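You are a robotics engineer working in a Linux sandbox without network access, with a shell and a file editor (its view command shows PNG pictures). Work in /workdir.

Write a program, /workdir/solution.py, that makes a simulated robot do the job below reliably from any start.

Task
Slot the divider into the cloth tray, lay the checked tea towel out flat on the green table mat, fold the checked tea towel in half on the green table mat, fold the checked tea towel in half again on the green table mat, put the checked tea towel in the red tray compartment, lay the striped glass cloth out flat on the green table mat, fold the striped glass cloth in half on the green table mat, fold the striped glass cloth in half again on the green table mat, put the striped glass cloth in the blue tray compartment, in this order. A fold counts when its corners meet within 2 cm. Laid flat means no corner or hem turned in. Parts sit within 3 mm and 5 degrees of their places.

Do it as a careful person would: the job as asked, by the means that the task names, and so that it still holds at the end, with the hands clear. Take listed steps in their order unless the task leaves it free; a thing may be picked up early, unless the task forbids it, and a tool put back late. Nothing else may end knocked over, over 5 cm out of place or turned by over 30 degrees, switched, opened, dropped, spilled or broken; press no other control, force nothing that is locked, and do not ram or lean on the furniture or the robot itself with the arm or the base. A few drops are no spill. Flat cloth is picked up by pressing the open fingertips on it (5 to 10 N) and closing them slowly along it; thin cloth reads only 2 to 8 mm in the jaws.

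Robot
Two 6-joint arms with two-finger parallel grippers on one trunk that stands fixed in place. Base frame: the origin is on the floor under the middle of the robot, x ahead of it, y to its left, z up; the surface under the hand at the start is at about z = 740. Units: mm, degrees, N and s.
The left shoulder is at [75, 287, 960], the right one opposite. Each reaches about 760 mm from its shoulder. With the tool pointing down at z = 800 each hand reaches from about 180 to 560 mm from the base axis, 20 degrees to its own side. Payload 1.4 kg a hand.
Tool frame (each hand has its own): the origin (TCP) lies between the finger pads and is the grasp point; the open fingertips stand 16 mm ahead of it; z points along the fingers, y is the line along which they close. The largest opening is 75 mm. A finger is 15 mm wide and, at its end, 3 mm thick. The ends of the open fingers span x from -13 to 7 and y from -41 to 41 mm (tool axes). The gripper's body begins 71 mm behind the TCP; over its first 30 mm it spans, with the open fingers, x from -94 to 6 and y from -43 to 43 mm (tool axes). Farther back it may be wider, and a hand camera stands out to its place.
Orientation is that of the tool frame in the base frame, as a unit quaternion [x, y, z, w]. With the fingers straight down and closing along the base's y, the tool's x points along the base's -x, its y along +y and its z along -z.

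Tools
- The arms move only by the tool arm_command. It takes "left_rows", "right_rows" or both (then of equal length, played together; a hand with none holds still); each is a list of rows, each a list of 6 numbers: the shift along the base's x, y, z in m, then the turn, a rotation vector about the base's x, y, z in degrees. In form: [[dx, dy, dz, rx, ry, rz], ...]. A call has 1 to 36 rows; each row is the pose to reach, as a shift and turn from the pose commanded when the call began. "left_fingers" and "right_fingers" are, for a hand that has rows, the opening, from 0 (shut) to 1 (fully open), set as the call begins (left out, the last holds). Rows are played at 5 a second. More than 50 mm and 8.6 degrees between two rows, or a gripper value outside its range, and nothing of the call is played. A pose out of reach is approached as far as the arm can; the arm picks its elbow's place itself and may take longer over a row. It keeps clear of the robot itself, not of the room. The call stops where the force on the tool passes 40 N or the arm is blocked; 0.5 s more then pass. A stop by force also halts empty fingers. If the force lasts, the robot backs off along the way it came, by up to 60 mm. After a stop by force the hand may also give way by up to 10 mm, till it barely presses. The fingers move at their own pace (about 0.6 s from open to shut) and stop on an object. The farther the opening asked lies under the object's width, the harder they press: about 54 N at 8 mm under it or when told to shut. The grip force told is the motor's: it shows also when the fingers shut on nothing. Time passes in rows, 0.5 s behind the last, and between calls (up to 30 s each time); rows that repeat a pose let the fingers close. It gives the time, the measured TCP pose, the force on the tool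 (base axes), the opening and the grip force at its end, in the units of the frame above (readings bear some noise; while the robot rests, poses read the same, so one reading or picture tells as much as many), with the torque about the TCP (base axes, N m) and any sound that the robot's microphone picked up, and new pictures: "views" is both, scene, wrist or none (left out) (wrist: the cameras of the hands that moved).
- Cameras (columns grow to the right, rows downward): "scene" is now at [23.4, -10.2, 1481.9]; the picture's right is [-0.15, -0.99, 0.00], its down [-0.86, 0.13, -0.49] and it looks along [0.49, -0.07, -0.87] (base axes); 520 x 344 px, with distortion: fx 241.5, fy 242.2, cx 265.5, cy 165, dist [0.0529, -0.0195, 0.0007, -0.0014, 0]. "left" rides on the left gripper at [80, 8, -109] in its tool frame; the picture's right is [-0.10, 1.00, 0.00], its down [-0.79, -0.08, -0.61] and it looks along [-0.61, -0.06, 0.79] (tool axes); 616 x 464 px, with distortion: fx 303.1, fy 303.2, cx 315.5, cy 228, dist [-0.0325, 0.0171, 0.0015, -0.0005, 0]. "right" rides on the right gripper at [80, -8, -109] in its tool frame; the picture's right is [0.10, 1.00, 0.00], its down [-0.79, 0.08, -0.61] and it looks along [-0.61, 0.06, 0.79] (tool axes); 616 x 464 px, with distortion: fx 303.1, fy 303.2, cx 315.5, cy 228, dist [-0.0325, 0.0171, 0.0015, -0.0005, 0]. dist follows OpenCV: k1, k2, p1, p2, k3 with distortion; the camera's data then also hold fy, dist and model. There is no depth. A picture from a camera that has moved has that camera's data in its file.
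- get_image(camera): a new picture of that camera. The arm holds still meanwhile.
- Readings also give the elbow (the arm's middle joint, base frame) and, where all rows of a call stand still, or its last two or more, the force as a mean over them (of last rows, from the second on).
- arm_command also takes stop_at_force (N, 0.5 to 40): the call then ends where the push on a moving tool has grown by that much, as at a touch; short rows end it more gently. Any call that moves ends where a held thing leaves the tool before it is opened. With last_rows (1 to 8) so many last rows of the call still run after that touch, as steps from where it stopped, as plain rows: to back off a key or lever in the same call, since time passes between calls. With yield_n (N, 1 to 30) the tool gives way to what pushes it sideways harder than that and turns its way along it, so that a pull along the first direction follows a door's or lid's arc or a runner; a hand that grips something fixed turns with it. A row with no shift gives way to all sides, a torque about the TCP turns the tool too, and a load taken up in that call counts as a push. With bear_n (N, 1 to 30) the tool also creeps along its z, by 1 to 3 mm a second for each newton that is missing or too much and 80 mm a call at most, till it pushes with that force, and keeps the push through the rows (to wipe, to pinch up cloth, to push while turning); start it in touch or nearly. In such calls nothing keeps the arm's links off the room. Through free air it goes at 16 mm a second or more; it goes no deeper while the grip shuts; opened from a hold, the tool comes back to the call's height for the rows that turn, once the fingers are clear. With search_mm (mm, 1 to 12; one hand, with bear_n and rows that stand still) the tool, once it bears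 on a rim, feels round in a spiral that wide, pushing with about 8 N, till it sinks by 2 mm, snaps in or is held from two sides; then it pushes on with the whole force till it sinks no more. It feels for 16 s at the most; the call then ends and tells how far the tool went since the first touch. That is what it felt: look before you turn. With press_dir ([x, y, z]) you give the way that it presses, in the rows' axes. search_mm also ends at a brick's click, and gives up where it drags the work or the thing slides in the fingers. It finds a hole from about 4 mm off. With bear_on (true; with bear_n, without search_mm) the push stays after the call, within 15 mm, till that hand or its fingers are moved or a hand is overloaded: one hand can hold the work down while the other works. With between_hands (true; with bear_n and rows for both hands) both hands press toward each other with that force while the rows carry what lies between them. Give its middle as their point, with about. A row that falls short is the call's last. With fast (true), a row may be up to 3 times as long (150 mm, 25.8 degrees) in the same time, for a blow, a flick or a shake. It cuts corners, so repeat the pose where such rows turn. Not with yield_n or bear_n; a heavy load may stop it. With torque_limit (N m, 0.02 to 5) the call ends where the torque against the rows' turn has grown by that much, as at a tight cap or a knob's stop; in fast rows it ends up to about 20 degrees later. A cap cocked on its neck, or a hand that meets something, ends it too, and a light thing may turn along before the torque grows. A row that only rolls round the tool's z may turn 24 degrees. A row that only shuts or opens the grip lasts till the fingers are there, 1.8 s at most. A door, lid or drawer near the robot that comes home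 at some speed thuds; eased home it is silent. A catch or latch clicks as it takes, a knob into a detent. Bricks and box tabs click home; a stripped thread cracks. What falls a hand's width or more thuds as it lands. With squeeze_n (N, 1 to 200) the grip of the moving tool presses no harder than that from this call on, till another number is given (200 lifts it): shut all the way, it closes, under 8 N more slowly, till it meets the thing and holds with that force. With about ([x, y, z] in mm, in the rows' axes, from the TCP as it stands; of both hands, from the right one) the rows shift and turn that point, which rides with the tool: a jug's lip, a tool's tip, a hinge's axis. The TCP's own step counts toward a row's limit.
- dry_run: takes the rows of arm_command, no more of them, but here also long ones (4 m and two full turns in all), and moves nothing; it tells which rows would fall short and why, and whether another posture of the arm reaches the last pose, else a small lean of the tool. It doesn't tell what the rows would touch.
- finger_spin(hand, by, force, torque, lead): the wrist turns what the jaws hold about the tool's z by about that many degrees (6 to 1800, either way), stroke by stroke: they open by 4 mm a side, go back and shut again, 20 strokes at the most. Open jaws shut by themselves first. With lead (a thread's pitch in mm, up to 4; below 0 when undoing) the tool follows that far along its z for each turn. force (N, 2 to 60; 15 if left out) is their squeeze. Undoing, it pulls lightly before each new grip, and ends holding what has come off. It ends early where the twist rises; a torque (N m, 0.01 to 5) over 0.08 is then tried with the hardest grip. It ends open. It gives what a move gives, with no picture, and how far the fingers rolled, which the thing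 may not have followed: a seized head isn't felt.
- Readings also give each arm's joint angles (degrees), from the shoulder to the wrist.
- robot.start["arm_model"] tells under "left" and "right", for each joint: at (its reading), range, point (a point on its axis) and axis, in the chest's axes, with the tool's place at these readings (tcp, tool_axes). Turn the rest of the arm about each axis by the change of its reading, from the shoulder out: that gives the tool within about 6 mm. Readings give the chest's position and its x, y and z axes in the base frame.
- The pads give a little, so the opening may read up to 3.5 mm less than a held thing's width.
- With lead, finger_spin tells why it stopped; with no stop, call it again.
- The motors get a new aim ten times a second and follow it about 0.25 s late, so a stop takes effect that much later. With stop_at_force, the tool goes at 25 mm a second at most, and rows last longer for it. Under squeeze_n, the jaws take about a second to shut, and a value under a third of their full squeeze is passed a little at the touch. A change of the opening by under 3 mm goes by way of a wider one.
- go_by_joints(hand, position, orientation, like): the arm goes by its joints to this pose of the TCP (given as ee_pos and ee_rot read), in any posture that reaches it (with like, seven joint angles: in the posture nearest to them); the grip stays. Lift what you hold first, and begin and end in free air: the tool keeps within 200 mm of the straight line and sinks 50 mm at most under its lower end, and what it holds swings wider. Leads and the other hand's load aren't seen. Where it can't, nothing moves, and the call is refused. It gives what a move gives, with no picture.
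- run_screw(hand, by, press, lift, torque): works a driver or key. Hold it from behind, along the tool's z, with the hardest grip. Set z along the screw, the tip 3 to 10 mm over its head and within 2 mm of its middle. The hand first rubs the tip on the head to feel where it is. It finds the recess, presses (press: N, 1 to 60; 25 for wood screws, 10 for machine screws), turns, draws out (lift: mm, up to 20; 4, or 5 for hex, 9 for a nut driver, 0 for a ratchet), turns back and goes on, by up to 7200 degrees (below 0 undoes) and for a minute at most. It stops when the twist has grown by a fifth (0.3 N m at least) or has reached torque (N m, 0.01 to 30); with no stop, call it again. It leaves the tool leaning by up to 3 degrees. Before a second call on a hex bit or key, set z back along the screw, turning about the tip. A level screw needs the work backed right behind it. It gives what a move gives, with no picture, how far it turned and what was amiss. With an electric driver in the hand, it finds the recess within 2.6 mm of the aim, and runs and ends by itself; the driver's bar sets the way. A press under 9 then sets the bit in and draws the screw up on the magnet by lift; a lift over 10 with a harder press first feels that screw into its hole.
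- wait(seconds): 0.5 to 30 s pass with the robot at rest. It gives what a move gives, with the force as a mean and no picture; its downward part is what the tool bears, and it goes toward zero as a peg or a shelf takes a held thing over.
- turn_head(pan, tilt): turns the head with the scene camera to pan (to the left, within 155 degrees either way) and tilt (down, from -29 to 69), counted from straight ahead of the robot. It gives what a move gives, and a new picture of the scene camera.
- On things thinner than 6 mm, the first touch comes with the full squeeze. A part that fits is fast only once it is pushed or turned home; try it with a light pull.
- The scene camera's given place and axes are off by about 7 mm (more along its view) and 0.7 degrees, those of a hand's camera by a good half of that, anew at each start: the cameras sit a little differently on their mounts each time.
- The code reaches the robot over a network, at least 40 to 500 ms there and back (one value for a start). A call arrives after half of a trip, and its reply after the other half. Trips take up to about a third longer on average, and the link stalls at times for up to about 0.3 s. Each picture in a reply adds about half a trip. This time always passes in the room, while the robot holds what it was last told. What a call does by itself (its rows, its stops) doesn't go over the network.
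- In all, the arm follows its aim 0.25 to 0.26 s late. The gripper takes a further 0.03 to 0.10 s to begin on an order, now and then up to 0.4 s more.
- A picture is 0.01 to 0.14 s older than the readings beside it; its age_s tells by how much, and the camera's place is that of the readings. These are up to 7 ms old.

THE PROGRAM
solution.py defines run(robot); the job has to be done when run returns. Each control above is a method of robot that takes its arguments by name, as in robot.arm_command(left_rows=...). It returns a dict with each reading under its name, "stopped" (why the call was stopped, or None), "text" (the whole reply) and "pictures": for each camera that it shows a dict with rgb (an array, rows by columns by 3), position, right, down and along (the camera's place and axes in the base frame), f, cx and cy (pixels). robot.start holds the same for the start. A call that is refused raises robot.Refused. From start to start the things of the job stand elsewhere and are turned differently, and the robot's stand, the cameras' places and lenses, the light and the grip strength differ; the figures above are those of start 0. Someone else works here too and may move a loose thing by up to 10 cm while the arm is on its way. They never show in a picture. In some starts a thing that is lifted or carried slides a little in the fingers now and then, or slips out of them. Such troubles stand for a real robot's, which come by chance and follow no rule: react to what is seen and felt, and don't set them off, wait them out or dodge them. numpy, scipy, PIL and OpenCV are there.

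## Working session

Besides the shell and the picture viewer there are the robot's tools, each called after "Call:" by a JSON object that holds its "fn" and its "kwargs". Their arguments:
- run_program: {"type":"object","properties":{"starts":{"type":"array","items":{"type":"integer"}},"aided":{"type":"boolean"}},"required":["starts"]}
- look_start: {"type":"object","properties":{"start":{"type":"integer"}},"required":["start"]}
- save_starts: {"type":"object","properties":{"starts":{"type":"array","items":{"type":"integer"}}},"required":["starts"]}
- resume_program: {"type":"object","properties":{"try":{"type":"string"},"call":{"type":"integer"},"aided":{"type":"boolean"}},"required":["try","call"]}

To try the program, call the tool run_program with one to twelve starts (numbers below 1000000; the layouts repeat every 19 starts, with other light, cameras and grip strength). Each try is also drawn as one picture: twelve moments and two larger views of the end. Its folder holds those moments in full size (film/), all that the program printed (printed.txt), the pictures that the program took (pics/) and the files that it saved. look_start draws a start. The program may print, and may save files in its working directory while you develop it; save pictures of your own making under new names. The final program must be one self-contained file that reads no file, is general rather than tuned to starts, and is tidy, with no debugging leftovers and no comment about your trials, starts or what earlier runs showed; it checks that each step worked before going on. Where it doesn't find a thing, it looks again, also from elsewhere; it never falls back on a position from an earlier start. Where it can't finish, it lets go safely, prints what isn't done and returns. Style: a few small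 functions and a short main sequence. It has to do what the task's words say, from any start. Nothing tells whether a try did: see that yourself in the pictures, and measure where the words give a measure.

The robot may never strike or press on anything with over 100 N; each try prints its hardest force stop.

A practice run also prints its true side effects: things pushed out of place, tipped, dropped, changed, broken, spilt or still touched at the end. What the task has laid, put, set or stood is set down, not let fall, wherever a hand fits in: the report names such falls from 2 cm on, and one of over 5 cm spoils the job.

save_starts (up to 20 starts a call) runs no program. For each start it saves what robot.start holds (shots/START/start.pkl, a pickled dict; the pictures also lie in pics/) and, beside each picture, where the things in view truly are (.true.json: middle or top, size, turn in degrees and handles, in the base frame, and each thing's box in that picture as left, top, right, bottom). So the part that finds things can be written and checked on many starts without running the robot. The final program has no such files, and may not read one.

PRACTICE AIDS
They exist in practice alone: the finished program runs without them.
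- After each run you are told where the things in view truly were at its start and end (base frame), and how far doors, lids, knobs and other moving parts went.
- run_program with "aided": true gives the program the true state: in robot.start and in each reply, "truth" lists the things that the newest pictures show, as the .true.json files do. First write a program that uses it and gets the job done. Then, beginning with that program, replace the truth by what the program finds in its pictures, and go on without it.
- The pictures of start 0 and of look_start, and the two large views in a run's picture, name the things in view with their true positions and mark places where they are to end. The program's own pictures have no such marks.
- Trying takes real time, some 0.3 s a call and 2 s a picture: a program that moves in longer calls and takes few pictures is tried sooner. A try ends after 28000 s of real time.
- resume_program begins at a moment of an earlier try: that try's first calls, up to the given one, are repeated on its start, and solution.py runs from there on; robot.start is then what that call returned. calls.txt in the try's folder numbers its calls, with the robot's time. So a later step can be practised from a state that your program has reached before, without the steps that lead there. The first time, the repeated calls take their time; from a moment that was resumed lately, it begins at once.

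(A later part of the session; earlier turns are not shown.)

```bash
cd /workdir; cat dev/p5_job.py; cat dev/e21.py; cat dev/exp.py; cat dev/dbg.py; cat dev/build.py
```

```text
# ---------------------------------------------------------------- the job

def see(rig, colour, wide=False):
    """The outline of the cloth of that colour, with the hands out of the way."""
    def finder(view):
        plan = Plan(view)
        mask = cloth_mask(plan, rig.mat, colour)
        DBG.top(view, "top", res=1.6, box=(250, 740, -290, 330))  #DBG
        return None if mask is None else Shape(plan, mask, rig.mat)

    rig.park(wide=wide)
    return search(rig, finder, colour + " cloth", rig.left)


def let_go(rig):
    """Sets down on the mat what the fingers hold, and opens them."""
    tips = {arm: arm.aim[0] + arm.aim[1] @ TIP for arm in rig.arms if 0.45 < arm.width < 15}
    if tips and max(place[2] for place in tips.values()) > MAT_Z + 15:
        middle = np.mean(list(tips.values()), 0)
        shift = np.clip(middle[:2], rig.mat_centre - [60, 60], rig.mat_centre + [-20, 60]) - middle[:2]
        rig.play({arm: [tip(place[:2] + shift / 2, max(place[2] - MAT_Z, 90), facing(0, 12)), tip(place[:2] + shift, 12, facing(0, 24))]
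                  for arm, place in tips.items()}, speed=120, hold=1)
    rig.grip(dict.fromkeys(rig.arms, 40))


def attempt(rig, step, *arguments):
    done = succeeds(step, rig, *arguments)
    if not done:
        let_go(rig)
    return done


def lay_flat(rig, colour, size):
    """Works on the cloth till it lies flat by the mat's near edge; gives its outline."""
    goal = rectangle(rig.mat_centre + ((size[0] - MAT_SIZE[0]) / 2 + 30) * towards(rig.mat_yaw), rig.mat_yaw, size)
    pairs, strokes = [FAR, NEAR], 0
    for step in range(14):
        shape = see(rig, colour, wide=step == 0)
        corners, short = shape.fit(size)
        placed = np.linalg.norm(corners - goal, axis=1).max() < 20 and within(rig.mat, corners, 4).all()
        DBG.hook(rig, shape, step)  #DBG
        DBG.say("flat?", colour, f"on {shape.on_mat:.2f} area {shape.area / np.prod(size):.2f}", short.max(1), sides_of(shape.corners), (corners - goal).mean(0), yaw_of(corners), placed)  #DBG
        if placed and max(short.max(), (np.tile(size[::-1], 2) - sides_of(shape.corners)).max()) < 9 + strokes:
            return shape
        if shape.on_mat < 0.5:
            attempt(rig, fetch, shape.corners, goal + [0.18 * (goal.mean(0) - shape.middle)[0], size[1] / 3 - 90])
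        elif short.max() < 30 and strokes < 5:
            strokes += 1
            attempt(rig, smooth, shape.corners, corners if placed else goal)
        else:
            attempt(rig, hang, shape.corners, goal, pairs[0])
            pairs, strokes = pairs[::-1], 0
    raise Trouble(f"the {colour} cloth would not lie flat")
exec(open('/workdir/dev/exp.py').read())
@guarded
def run(robot):
    rig=begin(robot); L,R=rig.arms
    slot_divider(rig)
    for n,colour in enumerate(('red','blue')):
        size=SIZES[colour]
        shape=lay_flat(rig,colour,size); DBG.mark(rig,'flat'+colour)
        if not attempt(rig,fold_sideways,shape,size): return
        size=size[0],size[1]/2
        shape=see(rig,colour); q=report('half',shape,size); over(rig,q.mean(0),'half',L,(175,135),420,1.3)
        rig.park(); DBG.mark(rig,'half'+colour)
        if not attempt(rig,fold_crossways,shape,size): return
        size=size[0]/2,size[1]
        shape=see(rig,colour); q=report('quarter',shape,size); over(rig,q.mean(0),'quarter')
        rig.park(wide=True); DBG.mark(rig,'quarter'+colour); tray=spot_tray(rig.look(),0,('red','blue')[n:])
        place=(tray[0]+tray[1][:,0]*FLOOR_AT[colour])[:2]; yaw=heading(tray[1][:,0]); ready=place+towards(yaw+90)*290
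        if abs((q.mean(0)-ready)@towards(yaw))>25:
            attempt(rig,slide,q,ready,yaw); shape=see(rig,colour); q=report('slid',shape,size); over(rig,q.mean(0),'slid')
        attempt(rig,draw_in,shape.corners,place,yaw); over(rig,place,'put')
    rig.park(wide=True)
SIZES={'red':(300,400),'blue':(280,280)}
def cu_pose(arm,xy,d,lo=-20):
    for lean in range(lo,60,4):
        ax=facing(arm.bearing(xy),lean); cam=ax@arm.mount[1]
        place=at(xy,MAT_Z)-cam@unit([0,-0.26,1])*d-ax@arm.mount[0]
        if arm.reaches(place,ax): break
    return place,ax
def over(rig,xy,name,arm=None,r=135,d=340,res=1.):
    arm=arm or rig.right
    rig.play({arm:[raised(arm.aim,40),cu_pose(arm,xy,d)]},hold=2,fingers={arm:75},speed=240)
    rx,ry=np.broadcast_to(r,2)
    DBG.top(rig.look(arm),name,res=res,z=745,box=(int(xy[0])-rx,int(xy[0])+rx,int(xy[1])-ry,int(xy[1])+ry))
def begin(robot):
    rig=Rig(DBG.wrap(robot)); DBG.watch=''
    rig.park(wide=True); find_mat(rig)
    for a in rig.arms: calibrate(rig,a); rig.park(wide=True)
    DBG.mark(rig,'cal'); return rig
def guarded(f):
    def g(robot):
        try: f(robot)
        except Exception:
            import traceback; DBG.say('CRASH',traceback.format_exc()[-900:])
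    return g
def crop(rig,name,box=(170,50,380,230)):
    v=rig.look(); DBG.img(name,cv2.resize(v.rgb[box[1]:box[3],box[0]:box[2]],None,fx=1.6,fy=1.6,interpolation=cv2.INTER_CUBIC))
def report(name,shape,size):
    c,short=shape.fit(size); out=(np.abs((shape.border-c.mean(0))@np.array([towards(yaw_of(c)),towards(yaw_of(c)+90)]).T)-np.divide(size,2)).max(0)
    DBG.say('FOLD',name,f'area {shape.area/np.prod(size):.2f}',short.max(1),'out',out,sides_of(shape.corners),c.mean(0),yaw_of(c)); return c
def put(rig,q,tray,colour,mode,o=48,outside=8):
    R=rig.right; c=(tray[0]+tray[1][:,0]*FLOOR_AT[colour])[:2]; yaw=heading(tray[1][:,0]); y0=yaw_of(q)
    s=sides_of(q); size=(s[1]+s[3])/2,(s[0]+s[2])/2; G=rectangle(c,yaw,size)
    w={'A':[.5,0,0,.5],'E':[.5,0,0,.5],'C':[.5,0,0,.5],'B':[0,0,.5,.5],'D':[0,0,0,1]}[mode]
    e=np.dot(w,q); out=unit(e-q.mean(0)); inner=o-outside+(14 if mode=='D' else 0)
    a=e-out*(inner-o/2); g=np.dot(w,G); lay=unit(g-c); L=2*np.linalg.norm(g-c)-inner
    if mode=='C': lay=-lay; g=2*c-g
    b=g-lay*(inner-5); hy=heading(out)+90
    lean=next(l for l in range(0,48,3) if R.reaches(*tip(b,10,facing(hy+yaw-y0,l))[:2]) or l==45) if mode!='B' else 0
    ax=stance(R,a,hy,lean); bx=turn([0,0,yaw-y0])@ax
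    DBG.say('PUT',mode,a,b,lean,L)
    pinch(rig,{R:(a,turn(5*np.r_[left_of(out),0])@ax)},o,least=2.5)
    if mode=='A':
        rig.move({R:[tip(a,20,ax),tip(a+45*out+[(b-a)[0]*.4,0],85,ax),tip(b-130*lay,85,bx),tip(b-30*lay,60,bx),tip(b,30,bx),tip(b,14,bx)]},speed=90,hold=1)
    else:
        rig.move({R:[tip(a,20,ax),tip(a-out*L*.6,L*.8,ax),tip(a-out*L*.7,L+85,ax)]},speed=100)
        rig.move({R:[tip(b-lay*(L-5),L+85,bx),tip(b-lay*(L-5),L+25,bx)]},speed=120,hold=3); crop(rig,'hang'+mode,(250,40,460,220))
        rig.move({R:[tip(b-lay*(L-10),L,bx),tip(b-lay*L*.25,L*.28+5,bx),tip(b-5*lay,20,bx),tip(b,13,bx)]},speed=80,hold=1)
    rig.grip({R:22}); rig.move({R:[(R.aim[0]+at(20*lay,2),R.aim[1]),(R.aim[0]+at(22*lay,60),R.aim[1])]},speed=60)
    over(rig,c,'put'+mode)
def both(rig,name):
    DBG.img(name,np.hstack([rig.look(a).rgb[0:400,130:500] for a in rig.arms]))
def tilted(axes,lay,a): return turn(a*np.r_[left_of(lay),0])@axes
def corner_cu(rig,xy,name):
    L=rig.left; rig.play({L:[raised(L.aim,40),cu_pose(L,xy,200,10)]},hold=2,fingers={L:75},speed=240)
    DBG.top(rig.look(L),name,res=.45,z=744,box=(int(xy[0])-60,int(xy[0])+60,int(xy[1])-60,int(xy[1])+60))
def again(robot,run):
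    rig=DBG.resume(robot,globals(),run,'cal'); DBG.watch=''; DBG.n=500; rig.take(robot.start)
    for a in rig.arms: a.told,a.aim,a.push,a.adrift=a.reading,a.pose,0.,True
    rig.park(); return rig
def off(rig,arms,lay,mode=0):
    base={a:a.aim for a in arms}
    def go(steps,**k): rig.move({a:[(p+at(d*lay,z),ax) for d,z in steps] for a,(p,ax) in base.items()},**k)
    go([(6,0)],speed=30,hold=1,fingers=dict.fromkeys(arms,18)); go([(36,22)],speed=60); go([(42,60)],speed=100,fingers=dict.fromkeys(arms,45))
def wtops(rig,name,c,rx=190,ry=150,res=1.):
    import dbg; ims=[]
    for a in rig.arms:
        v=rig.look(a); im=dbg.topview(v,z=743,res=res,box=(int(c[0])-rx,int(c[0])+rx,int(c[1])-ry,int(c[1])+ry))
        for b in rig.arms:
            p=b.pose[0]+b.pose[1]@TIP; cv2.drawMarker(im,(int((int(c[1])+ry-p[1])/res),int((int(c[0])+rx-p[0])/res)),(255,255,0),1,9)
        ims.append(im)
    DBG.img(name,np.hstack(ims))
def all3(rig,name):
    ims=[rig.look(a).rgb for a in rig.arms]; v=rig.look(); h=cv2.resize(v.rgb[30:250,130:380],None,fx=464/220,fy=464/220,interpolation=cv2.INTER_CUBIC)
    DBG.img(name,np.hstack(ims+[h[:464]]))
import pickle, sys, os, time, cv2, numpy as np
np.set_printoptions(precision=1,suppress=True,linewidth=200)
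class Proxy:
    def __init__(s,robot,d): s._r=robot; s._d=d; s.start=robot.start; s.Refused=robot.Refused
    def __getattr__(s,n):
        f=getattr(s._r,n)
        def g(**k):
            s._d.n+=1
            r=f(**k)
            if 't' in r: s._d.t=r['t']
            if r.get('truth'): s._d.truth.update({t['name']:t for t in r['truth']})
            return r
        return g
class Dbg:
    def __init__(s): s.n=0; s.t=0; s.truth={}; s.f=None; s.t0=time.time(); s.k=0
    def wrap(s,robot):
        s.f=open('log.txt','w'); s.truth.update({t['name']:t for t in robot.start.get('truth',[])}); return Proxy(robot,s)
    def say(s,*a):
        print(f'[{s.n} {s.t:.0f}s]',*[np.round(x,2) if isinstance(x,float) else x for x in a],file=s.f or sys.stdout,flush=True)
    def keep(s,name,o):
        if s.f: pickle.dump(o,open(f'k_{name}.pkl','wb'))
    def img(s,name,rgb):
        if s.f: cv2.imwrite(f'x_{s.n:03d}_{name}.png',np.ascontiguousarray(rgb[...,::-1]))
        else: s.last=rgb
    def moved(s,rig,arms,reply):
        k=2
        while sys._getframe(k).f_code.co_name in('move','carry','go','<lambda>'): k+=1
        who=sys._getframe(k).f_code.co_name
        if who in('grip','park','jump'): who=sys._getframe(k+1).f_code.co_name+'.'+who
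        s.say('  .',who,*[f"|{a.side[0]} {a.pose[0]} e{a.pose[0]-a.aim[0]} Fz{a.force[2]:.0f} w{a.width} t{np.degrees(a.pose[1][2,1]):.1f}" for a in arms],reply['stopped'] or '')
        extra=[l for l in reply['text'].split('\n') if not l.startswith(('left_','right_','chest','head','t:','stops so')) and 'joints allow' not in l]
        if extra: s.say('    !',extra)
    def view(s,rig,name,view):
        if not s.f: return
        pickle.dump(dict(view.__dict__,truth=dict(s.truth),mat=rig.mat),open(f'v_{s.n:03d}_{name}.pkl','wb')); s.img(name,view.rgb)
        c=[f"{n[:7]} {np.array(t['corners']).astype(int).tolist()} top {t['top_z']}" for n,t in s.truth.items() if 'corners' in t and n[:7] in getattr(s,'watch','checked striped')]
        if c: s.say('  pic',name,*c)
    def gaps(s,dye):
        t=s.truth.get({'red':'checked tea towel','blue':'striped glass cloth'}[dye])
        if not t: return ''
        c=np.array(t['corners'])[:,:2]; d=np.linalg.norm(c[:,None]-c,axis=2)
        pr=min((((0,1),(2,3)),((0,3),(1,2))),key=lambda p:d[p[0]]+d[p[1]])
        return f"TRUE pairs {[(c[a]-c[b]).astype(int).tolist() for a,b in pr]} all {d.max():.0f} top {t['top_z']} c {c.astype(int).tolist()}"
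    def box(s,view,rays,corners):
        im=np.ascontiguousarray(view.rgb.copy())
        for i in range(8):
            for j in (1,2,4):
                if not i&j: cv2.polylines(im,[np.round(view.pixels(np.linspace(corners[i],corners[i+j],12))*16).astype(np.int32)],False,(0,255,255),1,cv2.LINE_8,4)
        for u,v in view.pixels(view.place+100*rays@view.axes.T).round().astype(int): im[v%im.shape[0],u%im.shape[1]]=(255,0,255)
        s.img('box',im)
    def mark(s,rig,name,**more):
        rig.take(rig.robot.wait(seconds=.5))
        st=dict(arms=[dict(a.__dict__) for a in rig.arms],rig={k:v for k,v in rig.__dict__.items() if k not in('robot','arms','left','right')},n=s.n,more=more,t=s.t)
        pickle.dump(st,open(f'm_{name}.pkl','wb')); s.say('MARK',name,'call',s.n,f'real {time.time()-s.t0:.0f}')
    def resume(s,robot,G,run,name):
        st=pickle.load(open(f'/workdir/runs/{run}/m_{name}.pkl','rb'))
        rig=G['Rig'].__new__(G['Rig']); rig.robot=s.wrap(robot); rig.__dict__.update(st['rig']); s.n=st['n']; s.t=st['t']
        s.say('resume',robot.start.get('t'),st['t'],robot.start.get('left_ee_pos'),st['arms'][0]['reading'][0],robot.start.get('right_ee_pos'),st['arms'][1]['reading'][0])
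        rig.arms=tuple(G['Arm'].__new__(G['Arm']) for _ in range(2))
        for a,d in zip(rig.arms,st['arms']): a.push=0.; a.adrift=False; a.__dict__.update(d)
        rig.left,rig.right=rig.arms; s.more=st['more']
        return rig
DBG=Dbg()
def topview(view,z=741,res=1.5,box=(250,880,-300,450)):
    X,Y=np.meshgrid(np.arange(box[1],box[0],-res),np.arange(box[3],box[2],-res),indexing='ij')
    uv=view.pixels(np.c_[X.ravel(),Y.ravel(),np.full(X.size,z)]).reshape(*X.shape,2).astype(np.float32)
    im=cv2.remap(view.rgb,uv[...,0],uv[...,1],cv2.INTER_CUBIC)
    for x in range(300,box[1],100):
        for y in range(-600,box[3],100):
            u,v=int((box[3]-y)/res),int((box[1]-x)/res); cv2.drawMarker(im,(u,v),(0,0,0),0,5)
    return im
Dbg.top=lambda s,view,name='top',**k: s.img(name,topview(view,**k))
Dbg.shot=lambda s,rig,arm=None: rig.look(arm)
def variant(n,tag):
    for k in range(1000):
        try: os.close(os.open(f'/workdir/dev/lock/{tag}_{k}',os.O_CREAT|os.O_EXCL)); return k%n
        except FileExistsError: pass
Dbg.variant=lambda s,n,tag: variant(n,tag)
Dbg.hook=lambda s,*a: None

def wtops(s,rig,name,c,rx=190,ry=150,res=1.):
    ims=[]
    for a in rig.arms:
        v=rig.look(a); im=topview(v,z=743,res=res,box=(int(c[0])-rx,int(c[0])+rx,int(c[1])-ry,int(c[1])+ry))
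        for b in rig.arms:
            p=b.pose[0]+b.pose[1]@np.array([7,0,16.]); cv2.drawMarker(im,(int((int(c[1])+ry-p[1])/res),int((int(c[0])+rx-p[0])/res)),(255,255,0),1,9)
        ims.append(im)
    s.img(name,np.hstack(ims))
Dbg.wtops=wtops
import sys,glob,re
parts=sorted(glob.glob('/workdir/dev/p[0-9]_*.py'))
if sys.argv[1]=='final':
    s='\n\n'.join(open(p).read() for p in parts)
    s=''.join(l for l in s.splitlines(True) if '#DBG' not in l)
    open('/workdir/solution.py','w').write(s)
else:
    s='\n\n'.join(open(p).read() for p in parts)
    s="import sys; sys.path.insert(0,'/workdir/dev')\nfrom dbg import DBG\n"+s
    open('/workdir/dev/full.py','w').write(s)
    if sys.argv[1]!='lib':
        if sys.argv[1]!='dev': s+='\n\n'+open(sys.argv[1]).read()
        open('/workdir/solution.py','w').write(s)
```

```bash
cd /workdir; cat dev/p2_divider.py; cat dev/lg.sh dev/rows.py dev/flats.py dev/tv.py dev/mont.py; diff dev_bak3/p4_fold.py dev/p4_fold.py; ls runs | tail -5; nproc; free -g
```

```text
# ---------------------------------------------------------------- tray and divider

FLOOR_Z, RIM_Z = 746.0, 780.0
TRAY_INSIDE = (378.0, 238.0)
FLOOR_SIZE, FLOOR_AT = (173.0, 234.0), {"red": 100.5, "blue": -100.5}
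DIVIDER = np.array([236.0, 14.0, 52.0])
BOX = np.array([[x, y, z] for x in (-0.5, 0.5) for y in (-0.5, 0.5) for z in (-0.5, 0.5)])


def beyond(view, rays, corners):
    """By about how many pixels the rays pass outside the convex body with these corners."""
    local = (corners - view.place) @ view.axes
    planes = np.cross(local[:, None], local).reshape(-1, 3)
    planes = planes[((planes @ local.T).max(1) < 1e-3) & planes.any(1)]
    return 300 * (rays @ planes.T / np.hypot(planes[:, 0], planes[:, 1])).max(1)


def fit_pose(misfit, pose, spread):
    """The pose near the given one that fits best, and its points' median misfit."""
    def errors(x, scale):
        misses = misfit(*remounted(*pose, x * spread))
        return np.r_[np.sign(misses) * scale * np.sqrt(np.log1p((misses / scale) ** 2) * 40 / len(misses)), x]

    x = np.zeros(6)
    for scale in (12, 4, 1.5):
        x = least_squares(errors, x, args=(scale,), max_nfev=15).x
    pose = remounted(*pose, x * spread)
    return pose, np.median(np.abs(misfit(*pose)))


def thinned(points, count=250):
    return points[::len(points) // count + 1]


def fit_tray(view, guess, colours=("red", "blue"), divider=None):
    """The tray's pose (middle of its floor) from where its coloured floors meet wood, or None."""
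    rays = {}
    for colour in colours:
        points, _, _, outer = outline(view.rgb, blobs(ndi.binary_opening(dyed(view.rgb, colour, 2.1), iterations=2), 300))
        keep = np.linalg.norm(view.ground(points, FLOOR_Z) - (guess[0] + guess[1][:, 0] * FLOOR_AT[colour])[:2], axis=1) < 175
        if divider:
            keep &= beyond(view, view.rays(points), divider[0] + BOX * DIVIDER @ divider[1].T) > 9
        rays[colour] = view.rays(thinned(points[keep & (outer[:, 1] > 1.15 * outer[:, 2])]))
    if sum(map(len, rays.values())) < 60:
        return None

    def misfit(place, axes):
        rim = place + (BOX[::2] * [*TRAY_INSIDE, 0] + UP * (RIM_Z - FLOOR_Z)) @ axes.T
        floors = {c: place + (BOX[::2] * [*FLOOR_SIZE, 0] + [FLOOR_AT[c], 0, 0]) @ axes.T for c in rays}
        return np.concatenate([np.maximum(beyond(view, rays[c], floors[c]), beyond(view, rays[c], rim)) for c in rays])

    pose, miss = fit_pose(misfit, guess, np.array([10, 10, 1.5, 0.3, 0.3, 3]))
    DBG.say("tray", pose[0], turn_vector(pose[1]), miss)  #DBG
    return pose if miss < 1.5 else None


def spot_tray(view, yaw, colours=("red", "blue")):
    plan, middles = Plan(view, FLOOR_Z, box=(250, 890, -640, -100)), []
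    for colour in colours:
        plain = ndi.distance_transform_edt(dyed(plan.rgb, colour, 1.9) & plan.seen) * plan.step > 35
        if not plain.any():
            return None
        middles.append(plan.places[plain].mean(0))
    yaw = heading(middles[0] - middles[1]) if len(middles) == 2 else yaw
    middle = np.mean([m - FLOOR_AT[c] * towards(yaw) for c, m in zip(colours, middles)], 0)
    return fit_tray(view, (at(middle, FLOOR_Z), turn([0, 0, yaw])), colours)


def is_dark_wood(rgb):
    r, g, b = cv2.GaussianBlur(rgb.astype(np.float32), (0, 0), 0.8).transpose(2, 0, 1) + 2
    return (g < 85) & (r > 1.02 * g) & (r < 2 * g) & (r > 1.22 * b) & (g > b)


def off_tray(view, rays, tray):
    shell = tray[0] + (BOX * [TRAY_INSIDE[0] + 12, TRAY_INSIDE[1] + 12, RIM_Z - TABLE_Z] + 14 * UP) @ tray[1].T
    return beyond(view, rays, shell) > 1.5


def fit_divider(view, guess, spread, tray=None):
    """The divider's pose (its middle) from its dark outline, leaving out what may be the tray's wall; or None."""
    points, _, inner, outer = outline(view.rgb, blobs(ndi.binary_opening(is_dark_wood(view.rgb)), 60), 3.0)
    if len(points) < 40:
        return None
    rays = view.rays(points)
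    near = np.abs(beyond(view, rays, guess[0] + BOX * DIVIDER @ guess[1].T)) < 4 + 4500 / np.linalg.norm(guess[0] - view.place)
    rays = thinned(rays[near & (outer.max(1) > 1.25 * inner.max(1)) & (tray is None or off_tray(view, rays, tray))])
    if len(rays) < 40:
        return None
    pose, miss = fit_pose(lambda place, axes: beyond(view, rays, place + BOX * DIVIDER @ axes.T), guess, np.array(spread))
    DBG.say("divider", pose[0], heading(pose[1][:, 0]), pose[1][2, :2] * 57.3, miss, len(rays))  #DBG
    DBG.box(view, rays, pose[0] + BOX * DIVIDER @ pose[1].T)  #DBG
    return pose if miss < 1 + 300 / np.linalg.norm(pose[0] - view.place) else None


def spot_divider(view, tray):
    """The divider where it stands outside the tray."""
    z = TABLE_Z + DIVIDER[2] / 2
    plan = Plan(view, z, 3.0, (280, 880, -600, 200))
    free = off_tray(view, view.rays(plan.pixels), tray).reshape(plan.seen.shape)
    dark = plan.redraw(is_dark_wood(view.rgb).astype(np.float32)) * free
    cells, best = np.stack(np.mgrid[-52:53, -52:53], -1) * plan.step, (0.35, None, None)
    for yaw in range(-90, 90, 2):
        along, across = np.abs(cells @ towards(yaw)), np.abs(cells @ towards(yaw + 90))
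        bar, ring = (along < 130) & (across < 13), (along < 150) & (across < 30)
        score = cv2.filter2D(dark, -1, bar / bar.sum() - 0.5 * (ring & ~bar) / (ring & ~bar).sum())
        if score.max() > best[0]:
            best = score.max(), plan.places.reshape(-1, 2)[score.argmax()], yaw
    DBG.say("bar", best)  #DBG
    return None if best[1] is None else fit_divider(view, (at(best[1], z), turn([0, 0, best[2]])), [8, 8, 0, 0, 0, 3], tray)


# How the hand holds the divider: from above, near the end that its camera sees.
HOLD = np.array([-62.0, 0.0, 19.0]), facing(0, 20)


def joined(pose, relative):
    return pose[0] + pose[1] @ relative[0], pose[1] @ relative[1]


def inverse(pose):
    return -pose[1].T @ pose[0], pose[1].T


def raised(pose, height):
    return pose[0] + height * UP, pose[1]


def take_divider(rig, tray, divider):
    """Grips the divider; gives its pose, or None."""
    arm = rig.right
    for back, height in ((35, 60), (18, 36)):
        rig.play({arm: [joined(divider, (HOLD[0] + [-back, 0, height], HOLD[1]))]}, hold=2, fingers={arm: 34}, squeeze_n=200)
        divider = fit_divider(rig.look(arm), divider, [8, 8, 0, 0, 0, 3], tray)
        if divider is None:
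            return None
    if rig.play({arm: [raised(joined(divider, HOLD), 28), joined(divider, HOLD)]}, speed=60, hold=1):
        return None
    rig.grip({arm: 0}, rows=3)
    return divider if 9 < arm.width < 17 else None


def slot_pose(tray, along=0.0, across=0.0, lift=0.0, tilt=0.0, swing=0.0):
    """A pose of the divider, counted from its seat at the lower corner of the end by the mat."""
    seat, corner = tray[1] @ turn([0, 0, -90]), DIVIDER * [0.5, 0, 0.5]
    axes = seat @ turn([0, 0, swing]) @ turn([0, -tilt, 0])
    return tray[0] + seat @ [along - corner[0], across, lift] + axes @ corner, axes


def slot_state(tray, pose):
    """The five numbers of slot_pose for a pose of the divider."""
    place, axes = joined(inverse(slot_pose(tray)), pose)
    corner = DIVIDER * [0.5, 0, 0.5]
    return np.r_[place + corner - axes @ corner, np.degrees(np.arcsin(axes[2, 0])), heading(axes[:, 0])]


def wiggle(start, end, swing, rows=18):
    """Slot states from start to end, with a swing about them that dies away."""
    return [np.add(start, np.subtract(end, start) * min(1, 1.3 * k / rows)) + np.multiply(swing, np.sin(k * 1.05) * min(1, (rows - k) / 6))
            for k in range(1, rows + 1)]


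def insert_divider(rig, tray):
    """Sets one end of the held divider into its slot, draws it to the wall and lowers the other end."""
    arm, held, rim = rig.right, inverse(HOLD), RIM_Z - FLOOR_Z

    def go(states, **options):
        rig.move({arm: [joined(slot_pose(tray, *state), inverse(held)) for state in states]}, **options)
        DBG.say("slot", np.array(states[-1], float), slot_state(tray, joined(arm.pose, held)))  #DBG
        if arm.width < 9:
            raise Mishap("the divider has left the fingers")
        return slot_state(tray, joined(arm.pose, held))

    rig.move({arm: [raised(arm.aim, max(5.0, RIM_Z + 63 - arm.aim[0][2]))]}, speed=80)
    go([(14, 32, rim + 14, 6, 0)], speed=120, hold=2)
    view = rig.look(arm)
    held = joined(inverse(arm.pose), fit_divider(view, joined(arm.pose, held), [6, 1, 1, 0, 0, 0.5]) or joined(arm.pose, held))
    tray = fit_tray(view, tray, divider=joined(arm.pose, held)) or tray
    DBG.say("held", joined(HOLD, held)[0], turn_vector(joined(HOLD, held)[1]))  #DBG
    go([(9, 0, rim + 12, 6, 0)], speed=60)
    for short, width in ((9, 4), (13, 7), (24, 4)):
        if go(wiggle((short, 0, rim + 4, 6, 0), (short, 0, 20, 6, 0), (0, width, 0, 0, 0)))[2] < 27:
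            break
    else:
        raise Mishap("the divider's end rests on the rim")
    for start, end, width in ((short, -8, short / 5), (5, -5, 5), (6, -5, 9)):
        if go(wiggle((start, 0, 20, 6, 0), (end, 0, 20, 6, 0), (0, width, 0, 0, 0), 12 if end < -5 else 18))[0] < 2.5:
            break
    if go(wiggle((-7, 0, 20, 6, 0), (-7, 0, 14, 0, 0), (0, 0, 0, 0, 1.5)))[3] > 3:
        go(wiggle((-9, 0, 14, 0, 0), (-9, 0, 14, 0, 0), (0, 0, 0, 0, 3)))
    _, _, lift, tilt, _ = go([(0, 0, -7, 0, 0)], speed=30, hold=2)
    rig.look(arm)  #DBG
    if lift > 6 or tilt > 1.6:
        raise Mishap("the divider does not go down")


def divider_is_seated(rig, tray):
    arm = rig.right
    rig.play({arm: [(at(tray[0][:2] - [40, 0], 880), facing(0, 12))]}, hold=2)
    view = rig.look(arm)
    tray = fit_tray(view, tray, divider=slot_pose(tray)) or tray
    seen = fit_divider(view, slot_pose(tray), [0, 0, 5, 0, 3, 0])
    return seen is not None and -9 < seen[0][2] - slot_pose(tray)[0][2] < 2 and abs(seen[1][2, 0]) < 0.025


def succeeds(step, *arguments):
    try:
        step(*arguments)
    except Mishap as mishap:
        print(f"{step.__name__}: {mishap}")
        DBG.say("MISHAP", step.__name__, mishap)  #DBG
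        return False
    return True


def slot_divider(rig):
    arm = rig.right
    for _ in range(5):
        tray = search(rig, lambda view: spot_tray(view, rig.mat_yaw), "tray", arm)
        stand = take_divider(rig, tray, search(rig, lambda view: spot_divider(view, tray), "divider", arm))
        if stand and not any(succeeds(insert_divider, rig, tray) for _ in range(3) if arm.width > 9) and arm.width > 9:
            rig.play({arm: [raised(arm.aim, 40), raised(joined(stand, HOLD), 60), raised(joined(stand, HOLD), -2)]}, speed=80, hold=2)
        rig.grip({arm: 34})
        rig.play({arm: [raised(arm.aim, 60)]})
        seated = stand and divider_is_seated(rig, tray)
        rig.park(wide=True)
        if seated:
            return
    raise Trouble("the divider would not go into its slot")
#!/bin/bash
# lg.sh RUN [regex]
for d in $(ls -d /workdir/runs/$1_*); do echo "== ${d##*/}"; grep -hE "${2:-flat\?|FOLD|MISHAP|CRASH}" $d/log.txt | sed -E 's/\.[0-9]?([] ])/\1/g; s/  */ /g; s/\[ /[/g; s/ \]/]/g' | cut -c1-140; done
import sys,glob,re,os
from PIL import Image, ImageDraw
# rows.py run pattern scale [starts] : one row per start
run,pat,sc=sys.argv[1],sys.argv[2],float(sys.argv[3]); only=sys.argv[4].split(',') if len(sys.argv)>4 else None
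rows=[]
lo,hi=(run.split('-')*2)[:2]
for d in sorted([d for d in glob.glob('/workdir/runs/*_start*') if lo<=os.path.basename(d)[:3]<=hi],key=lambda d:(os.path.basename(d)[:3],int(d.split('start')[1]))):
    if only and d.split('start')[1] not in only: continue
    v=re.search(r'VARIANT (\S+)',open(d+'/log.txt').read())
    fs=[f for f in sorted(glob.glob(d+'/x_*.png')) if re.search(pat,os.path.basename(f))]
    ims=[]
    for f in fs:
        i=Image.open(f).convert('RGB'); i=i.resize((int(i.width*sc),int(i.height*sc)),Image.LANCZOS); dr=ImageDraw.Draw(i)
        n=d.split('start')[1]+(' v'+v.group(1) if v else '')+' '+os.path.basename(f)[2:-4]; dr.rectangle([0,0,6*len(n),11],fill='black'); dr.text((1,0),n,fill='yellow'); ims.append(i)
    if ims: rows.append(ims)
per=int(os.environ.get('PER',1)); rows=[sum(rows[k:k+per],[]) for k in range(0,len(rows),per)]
W=max(sum(i.width for i in r) for r in rows); H=sum(max(i.height for i in r) for r in rows)
M=Image.new('RGB',(W,H)); y=0
for r in rows:
    x=0
    for i in r: M.paste(i,(x,y)); x+=i.width
    y+=max(i.height for i in r)
M.save('/workdir/v.png'); print(M.size)
import glob,re,os,sys
from PIL import Image,ImageDraw
# flats.py run nred nblue [first]
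run,nr,nb=sys.argv[1],int(sys.argv[2]),int(sys.argv[3]); f0=int(sys.argv[4]) if len(sys.argv)>4 else 1
rows=[]; W,H=200,165
for d in sorted(glob.glob(f'/workdir/runs/{run}_*')):
    log=open(d+'/log.txt').read(); ims=[]; s=d.split('start')[1]
    if len(sys.argv)>5 and s not in sys.argv[5].split(','): continue
    for col,n in (('red',nr),('blue',nb)):
        ks=[int(m) for m in re.findall(r'\[(\d+) \d+s\] flat\? '+col,log)][f0:f0+n]
        for k in ks:
            i=Image.open(f'{d}/x_{k:03d}_top.png').convert('RGB'); i=i.crop((0,0,370,305)).resize((W,H),Image.LANCZOS); ImageDraw.Draw(i).text((1,0),f'{s} {k}',fill='black'); ims.append(i)
        ims+=[Image.new('RGB',(W,H))]*(n-len(ks))
    rows.append(ims)
M=Image.new('RGB',(W*(nr+nb),H*len(rows)))
for r,ims in enumerate(rows):
    for c,i in enumerate(ims): M.paste(i,(W*c,H*r))
M.save('/workdir/v.png')
import sys; sys.path.insert(0,'/workdir/dev')
from wtop import *
# tv.py res x0 x1 y0 y1 cols files...
res=float(sys.argv[1]); box=tuple(map(int,sys.argv[2:6])); cols=int(sys.argv[6]); ims=[]
for f in sys.argv[7:]:
    im=np.ascontiguousarray(dbg.topview(load(f),z=743,res=res,box=box)); cv2.putText(im,re.sub(r'.*start(\d+)/v_(\d+).*',r'\1 \2',f),(2,12),0,.4,(0,0,0)); ims.append(im)
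ims+=[ims[0]*0]*(-len(ims)%cols)
cv2.imwrite('/workdir/v.png',np.vstack([np.hstack(ims[k:k+cols]) for k in range(0,len(ims),cols)])[...,::-1])
import sys,glob
from PIL import Image, ImageDraw
out=sys.argv[1]; cols=int(sys.argv[2]); sc=float(sys.argv[3]); fs=sys.argv[4:]
ims=[Image.open(f).convert('RGB') for f in fs]
w=int(max(i.width for i in ims)*sc);h=int(max(i.height for i in ims)*sc)
M=Image.new('RGB',(w*cols,h*((len(ims)+cols-1)//cols)))
for k,(i,f) in enumerate(zip(ims,fs)):
    i=i.resize((int(i.width*sc),int(i.height*sc)),Image.LANCZOS); d=ImageDraw.Draw(i); n='/'.join(f.split('/')[-1:]); d.rectangle([0,0,7*len(n),12],fill='black'); d.text((2,0),n,fill='yellow')
    M.paste(i,(k%cols*w,k//cols*h))
M.save(out)
52,56c52,64
< def sweep_off(rig, ways):
<     """Opens the fingers a little and draws them off the cloth, {arm: direction}, which lays the pinch flat."""
<     rig.grip(dict.fromkeys(ways, 16))
<     rig.move({arm: [(arm.aim[0] + at(35 * way, 1), arm.aim[1]), (arm.aim[0] + at(40 * way, 45), arm.aim[1])]
<               for arm, way in ways.items()}, speed=60)
---
> def sweep_off(rig, arms, way):
>     """Eases the fingers open and draws them off a fold, upwards and along `way`."""
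>     poses = {arm: arm.aim for arm in arms}
>     for ahead, height, opening, speed in ((6, 0, 18, 30), (36, 22, 18, 60), (42, 60, 45, 100)):
>         rig.move({arm: [(place + at(ahead * way, height), axes)] for arm, (place, axes) in poses.items()},
>                  speed=speed, hold=int(height == 0), fingers=dict.fromkeys(arms, opening))
> 
> 
> def unpinch(rig, spots, opening, ways):
>     """Presses the pinches of {arm: (xy, axes)} down and opens them out along their ways."""
>     rig.move({arm: [tip(xy, 1, axes, 5)] for arm, (xy, axes) in spots.items()}, speed=50, hold=1)
>     rig.move({arm: [tip(xy + ways[arm], 1, axes, 5)] for arm, (xy, axes) in spots.items()},
>              speed=120, hold=3, fingers=dict.fromkeys(spots, opening), squeeze_n=200)
66c74
<     start, end = inset(corners, k, 22), inset(goal, k, 20)
---
>     start, end = inset(corners, k, 34), inset(goal, k, 32)
71,74c79,83
<     axes = stance(arm, start)
<     pinch(rig, {arm: (start, axes)})
<     rig.move({arm: [tip(start, 20, axes)] + [tip(xy, 25, axes) for xy in way] + [tip(way[-1], 4, axes)]}, speed=150, hold=1)
<     rig.grip({arm: 40})
---
>     axes, outward = stance(arm, start), unit(goal[k] - goal.mean(0))
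>     pinch(rig, {arm: (start, axes)}, 44)
>     rig.move({arm: [tip(start, 20, axes)] + [tip(xy, 30, axes) for xy in way]
>               + [tip(way[-1] + 15 * outward, 45, axes), tip(way[-1] + 10 * outward, 25, axes), tip(way[-1], 6, axes)]}, speed=150)
>     unpinch(rig, {arm: (way[-1], axes)}, 48, {arm: 12 * outward})
83c92
<     rig.move({arm: [tip(way[1], 40, axes[arm])] for arm, way in ways.items()}, speed=100)
---
>     rig.move({arm: [raised(arm.pose, 40)] for arm in ways}, speed=100)
87c96
<     """Strokes the two corners that are the most amiss to their places."""
---
>     """Strokes the two corners that are the most amiss to their places, and a little outwards."""
91,92c100,101
<     stroke(rig, {arm: (inset(corners, k, 14), inset(goal, k, 12) + unit(amiss[k]) * min(5, np.linalg.norm(amiss[k]) / 2))
<                  for arm, k in zip(rig.arms, pair)})
---
>     stroke(rig, {arm: (inset(corners, k, 12), inset(goal, k, 11) + unit(amiss[k]) * min(4, np.linalg.norm(amiss[k]) / 2)
>                        + 7 * unit(goal[k] - goal[other])) for arm, k, other in zip(rig.arms, pair, pair[::-1])})
97,98c106,107
<     ahead, depth = unit(goal[0] - goal[3]), np.linalg.norm(goal[0] - goal[3]) - 12
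<     spots, ends = {}, {}
---
>     ahead, depth = unit(goal[0] - goal[3]), np.linalg.norm(goal[0] - goal[3]) - 20
>     way, spots, ends = ahead if pair == FAR else -ahead, {}, {}
102,103c111,112
<         spots[arm] = (xy := corners[k] + 28 * along + 13 * inward), stance(arm, xy, wrap(heading(inward), 180), 12)
<         ends[arm] = (xy := goal[k] - 36 * arm.sign * left_of(ahead) - 12 * ahead), stance(arm, xy, heading(ahead), 12)
---
>         spots[arm] = (xy := corners[k] + 38 * along + 24 * inward), stance(arm, xy, wrap(heading(inward), 180), 12)
>         ends[arm] = goal[k] - 51 * arm.sign * left_of(ahead) - 20 * way
106,107c115,116
<         rig.move({arm: [tip(xy - back * ahead, height, axes if back < 0.5 * depth else facing(heading(ahead), 12))
<                         for back, height in steps] for arm, (xy, axes) in ends.items()}, **options)
---
>         rig.move({arm: [tip(xy - back * way, height, facing(heading(ahead), lean)) for back, height, lean in steps]
>                   for arm, xy in ends.items()}, **options)
113,114c122,123
<         carry((0.6 * depth, depth + 30), speed=170)
<         carry((depth + 80, depth + 40), (depth + 80, depth - 70), (0.4 * depth, 50), (40, 25), (0, 20), speed=150, hold=1)
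---
>         carry((0.6 * depth, depth + 40, 20), speed=170)
>         carry((depth + 80, depth + 50, 12), (depth + 80, depth - 65, 12), (0.4 * depth, 50, 45), (50, 25, 45), (8, 10, 45), speed=150)
116,136c125,128
<         carry((-0.5 * depth, depth + 30), speed=170)
<         carry((-depth - 30, depth + 20), (-depth, depth - 20), (-0.4 * depth, 50), (-40, 25), (0, 20), speed=150, hold=1)
<     rig.move({arm: [tip(xy, 1, axes, 5)] for arm, (xy, axes) in ends.items()}, speed=50, hold=1)
<     rig.move({arm: [tip(xy + 10 * arm.sign * left_of(ahead), 1, axes, 5)] for arm, (xy, axes) in ends.items()},
<              speed=90, hold=3, fingers=dict.fromkeys(ends, 50), squeeze_n=200)
< 
< 
< def lay_by_crease(rig, spots, drop, lay, rolls):
<     """Lifts the pinched crease till both halves hang by `drop`, and lays them down trailing along `lay`."""
<     middle, back = np.mean([xy for xy, _ in spots.values()], 0), -0.5 * drop
< 
<     def carry(*steps, **options):
<         rig.move({arm: [tip(xy + ahead * lay + spread * unit(xy - middle), height, rolled(arm, axes, rolls[arm]))
<                         for ahead, height, spread in steps] for arm, (xy, axes) in spots.items()}, **options)
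<         check_hold(spots)
< 
<     carry((0, 25, 0), (0, 50, 2), (0, drop + 22, 2), (back - 18, drop + 22, 2), speed=100, hold=3)
<     DBG.shot(rig)  #DBG
<     carry((back + 12, drop - 10, 2), (back + 0.78 * drop, 0.25 * drop, 2), (back + drop + 5, 10, 2), (back + drop + 20, 5, 0),
<           speed=80, hold=1)
<     sweep_off(rig, dict.fromkeys(spots, lay))
---
>         carry((0.5 * depth, depth + 40, 12), speed=170)
>         carry((depth + 30, depth + 30, 12), (depth, depth - 15, 12), (0.4 * depth, 50, 12), (50, 25, 0), (8, 10, 0), speed=150)
>     axes = facing(heading(ahead), 45 if pair == FAR else 0)
>     unpinch(rig, {arm: (xy, axes) for arm, xy in ends.items()}, 48, {arm: 22 * arm.sign * left_of(ahead) + 4 * way for arm in ends})
140c132
<     """Folds along a crease that runs away from the robot; the far hand grips first and leans out of the way."""
---
>     """Lifts the cloth by the ends of its middle line, which runs away from the robot, and lays it down doubled."""
143,144c135,136
<     along = unit(far - near)
<     near, far = near + 24 * along, far - 24 * along
---
>     along, lay = unit(far - near), -left_of(unit(far - near))
>     near, far = near + 26 * along + 2 * lay, far - 24 * along + 7 * lay      # the upper half needs more, for its bulge
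145a138,144
>     drop = size[1] / 2 - 14
> 
>     def carry(*steps, **options):
>         rig.move({arm: [tip(xy + (ahead - drop / 2) * lay - arm.sign * spread * along, height, rolled(arm, axes, rolls[arm is right]))
>                         for ahead, height, spread, *rolls in steps] for arm, (xy, axes) in spots.items()}, **options)
>         check_hold(spots)
> 
149c148,152
<     lay_by_crease(rig, spots, size[1] / 2 - 14, -left_of(along), {left: 15, right: 25})
---
>     carry((drop / 2, 25, 0, 15, 25), (drop / 2, 50, 2, 15, 25), (drop / 2, drop + 22, 2, 15, 25), (-18, drop + 22, 2, 15, 25),
>           speed=100, hold=3)
>     carry((12, drop - 10, 2, 15, 25), (0.78 * drop, 0.25 * drop, 2, 10, 30), (drop + 2, 12, 2, 3, 40), (drop + 12, 8, 0, 0, 40),
>           speed=80, hold=1)
>     sweep_off(rig, spots, lay)
153c156
<     """Folds the doubled cloth along a crease that runs across, with the hands facing each other."""
---
>     """Lifts the doubled cloth by the ends of its middle line, hands facing each other, and trails it down towards the robot."""
155c158
<     along = unit(ends[1] - ends[0])
---
>     along, lay = unit(ends[1] - ends[0]), -left_of(unit(ends[1] - ends[0]))
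158a162,169
>     drop, last = size[0] / 2 - 36, np.mean(ends, 0)[0] - (rig.mat_centre[0] - MAT_SIZE[0] / 2 + 75)
>     first = last - drop - 15
> 
>     def carry(*steps, **options):
>         rig.move({arm: [tip(xy + ahead * lay - arm.sign * spread * along, height, turn(tilt * at(left_of(lay), 0)) @ axes)
>                         for ahead, height, spread, tilt in steps] for arm, (xy, axes) in spots.items()}, **options)
>         check_hold(spots)
> 
160c171,205
<     lay_by_crease(rig, spots, size[0] / 2 - 28, -left_of(along), dict.fromkeys(spots, 0))
---
>     DBG.wtops(rig, "w_pinch", np.mean(ends, 0))  #DBG
>     carry((0, 25, 0, 0), (0, 50, 4, 0), (0, drop + 25, 4, 10), (first - 110, drop + 25, 4, 30), speed=100, hold=2)
>     carry((first - 110, drop + 5, 4, 30), (first, drop - 20, 4, 30), (first + 0.4 * drop, 0.6 * drop, 4, 38),
>           (first + 0.8 * drop, 0.28 * drop, 4, 45), (last - 8, 12, 4, 45), (last, 9, 0, 45), speed=70, hold=1)
>     sweep_off(rig, spots, lay)
> 
> 
> def slide(rig, corners, middle, yaw):
>     """Slides the folded cloth over the mat under the right hand's spread fingertips."""
>     arm, start = rig.right, corners.mean(0)
>     axes = stance(arm, max(start, middle, key=lambda xy: np.linalg.norm(xy - arm.points[0, :2])), yaw)
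>     touch(rig, {arm: (start, turn([0, 0, yaw_of(corners) - yaw]) @ axes)}, 70, 4)
>     rig.move({arm: [tip(middle + 6 * unit(middle - start), 2, axes, 4)]}, speed=70, hold=1)
>     rig.move({arm: [raised(arm.pose, 50)]}, speed=100)
> 
> 
> def draw_in(rig, corners, place, yaw):
>     """Takes the folded cloth by the middle of its right edge and draws it over the tray's wall to its place."""
>     arm, edge, way = rig.right, corners[[0, 3]].mean(0), towards(yaw - 90)
>     outward = towards(yaw_of(corners) - 90)
>     end = place + way * (np.linalg.norm(edge - corners.mean(0)) - 35)
>     axes = stance(arm, end, yaw)
>     first = turn(5 * at(left_of(outward), 0)) @ stance(arm, edge, yaw_of(corners), round(np.degrees(np.arccos(-axes[2, 2]))))
>     touch(rig, {arm: (edge - 16 * outward, first)}, 48, 7)
>     DBG.shot(rig, arm)  #DBG
>     for opening in (40, 32, 24, 16, 8):                 # the finger on the cloth stays put, so the layers do not roll
>         rig.move({arm: [tip(edge - (40 - opening / 2) * outward, 2, first, 7)]}, hold=1, fingers={arm: opening}, squeeze_n=200)
>     rig.grip({arm: 0}, squeeze=50)
>     DBG.shot(rig, arm)  #DBG
>     start = edge - 38 * outward
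>     rig.move({arm: [tip(start, 20, first), tip(start + 45 * outward, 85, axes), tip(end - 130 * way, 85, axes)]}, speed=90)
>     check_hold([arm])
>     rig.move({arm: [tip(end - 30 * way, 60, axes), tip(end, 30, axes), tip(end, 14, axes)]}, speed=90, hold=1)
>     rig.grip({arm: 22})
>     rig.move({arm: [tip(end + 20 * way, 16, axes), tip(end + 22 * way, 75, axes)]}, speed=60)
047_start137
047_start138
047_start139
047_start140
048_start134
2
               total        used        free      shared  buff/cache   available
Mem:               3           0           3           0           0           3
Swap:              0           0           0
```

```bash
cd /workdir; ls runs | awk -F_ '{a[$1]=a[$1]" "substr($2,6)} END{for(k in a) print k,a[k]}' | sort | tr '\n' ';'; echo; for n in 5 6 7 8 9 10 11 12; do echo "--- e$n"; grep -E "^def |\"\"\"|#" dev/e$n.py | head -8; done; cat dev/e22.py; cat start0/pics/000_scene.true.json 2>/dev/null | head -50
```

```text
002  1;003  0;004  0 1 2 3;005  3;006  3;007  3;008  0 1 2 3;009  1 2;010  1;011  1;012  1;013  1;014  1;015  1 12 4 8;016  1 12 4 8;017  20 21 22 23 24 25 26 27 28 29 30 31;018  1 2;019  2;020  0 1 12 2 23 3 4 8;021  1;022  1;023  1;024  1;025  1;026  1;027  1;028  1 2;029  0 1 10 2 3 4 5 6 7 9;030  9;031  9;032  9;033  9;034  100 101 102 103 104;035  105 106 107 108 109 110;036  111 112 113 114 115 116;037  117 118 119 120 121 122;038  103;039  123 124 125 126 127 128;040  129 130 131 132 133 134;041  134;042  134;043  134;044  134;045  134;046  134;047  135 136 137 138 139 140;048  134;
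--- e5
def run(robot):
--- e6
def run(robot):
--- e7
def midfold(rig,q,opening,along,off=0):
def cornerfold(rig,q,opening,yaw,ins):
def run(robot):
--- e8
def run(robot):
--- e9
def run(robot):
--- e10
def f2(rig,q,o,dl,dr,path,spread=2,push=7):
def run(robot):
--- e11
def run(robot):
--- e12
def hang2(rig,q,goal,pair,e,s,o,slack):
def run(robot):
exec(open('/workdir/dev/exp.py').read())
def wt(rig,a,c):
    import dbg
    return dbg.topview(rig.look(a),z=743,res=.5,box=(int(c[0])-70,int(c[0])+50,int(c[1])-110,int(c[1])+110))
@guarded
def run(robot):
    V=DBG.variant(99,'q'); rig=again(robot,'040_start134'); L,R=rig.arms; DBG.say('VARIANT',V)
    colour='red'; size=(300,400)
    for n,(a,o,push) in enumerate([(R,44,7),(L,44,7),(R,28,7),(L,28,7),(R,44,11),(L,44,11)]):
        shape=see(rig,colour); corners=shape.corners
        near,far=shape.span(corners[2:].mean(0),corners[:2].mean(0)); along=unit(far-near)
        xy=far-24*along if a is R else near+26*along; ax=stance(a,xy,heading(along),30 if a is R else 24)
        rig.move({a:[tip(xy,75,ax)]},fingers={a:o},hold=2); ims=[wt(rig,a,xy)]
        touch(rig,{a:(xy,ax)},o,push); ims.append(wt(rig,a,xy)); rig.look(); t0=a.pose[0]+a.pose[1]@TIP
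        rig.grip({a:0},squeeze=6,rows=6); rig.grip({a:0},squeeze=50); ims.append(wt(rig,a,xy)); rig.look(); t1=a.pose[0]+a.pose[1]@TIP
        DBG.say('PINCH',a.side,o,push,xy,t0[:2]-xy,t1[:2]-xy,a.width); DBG.img('p',np.hstack(ims))
        rig.grip({a:o},rows=3)
```

```bash
cd /workdir; python3 dev/rows.py 047 'half|quarter|put' 0.62
```

```text
(924, 1002)
```

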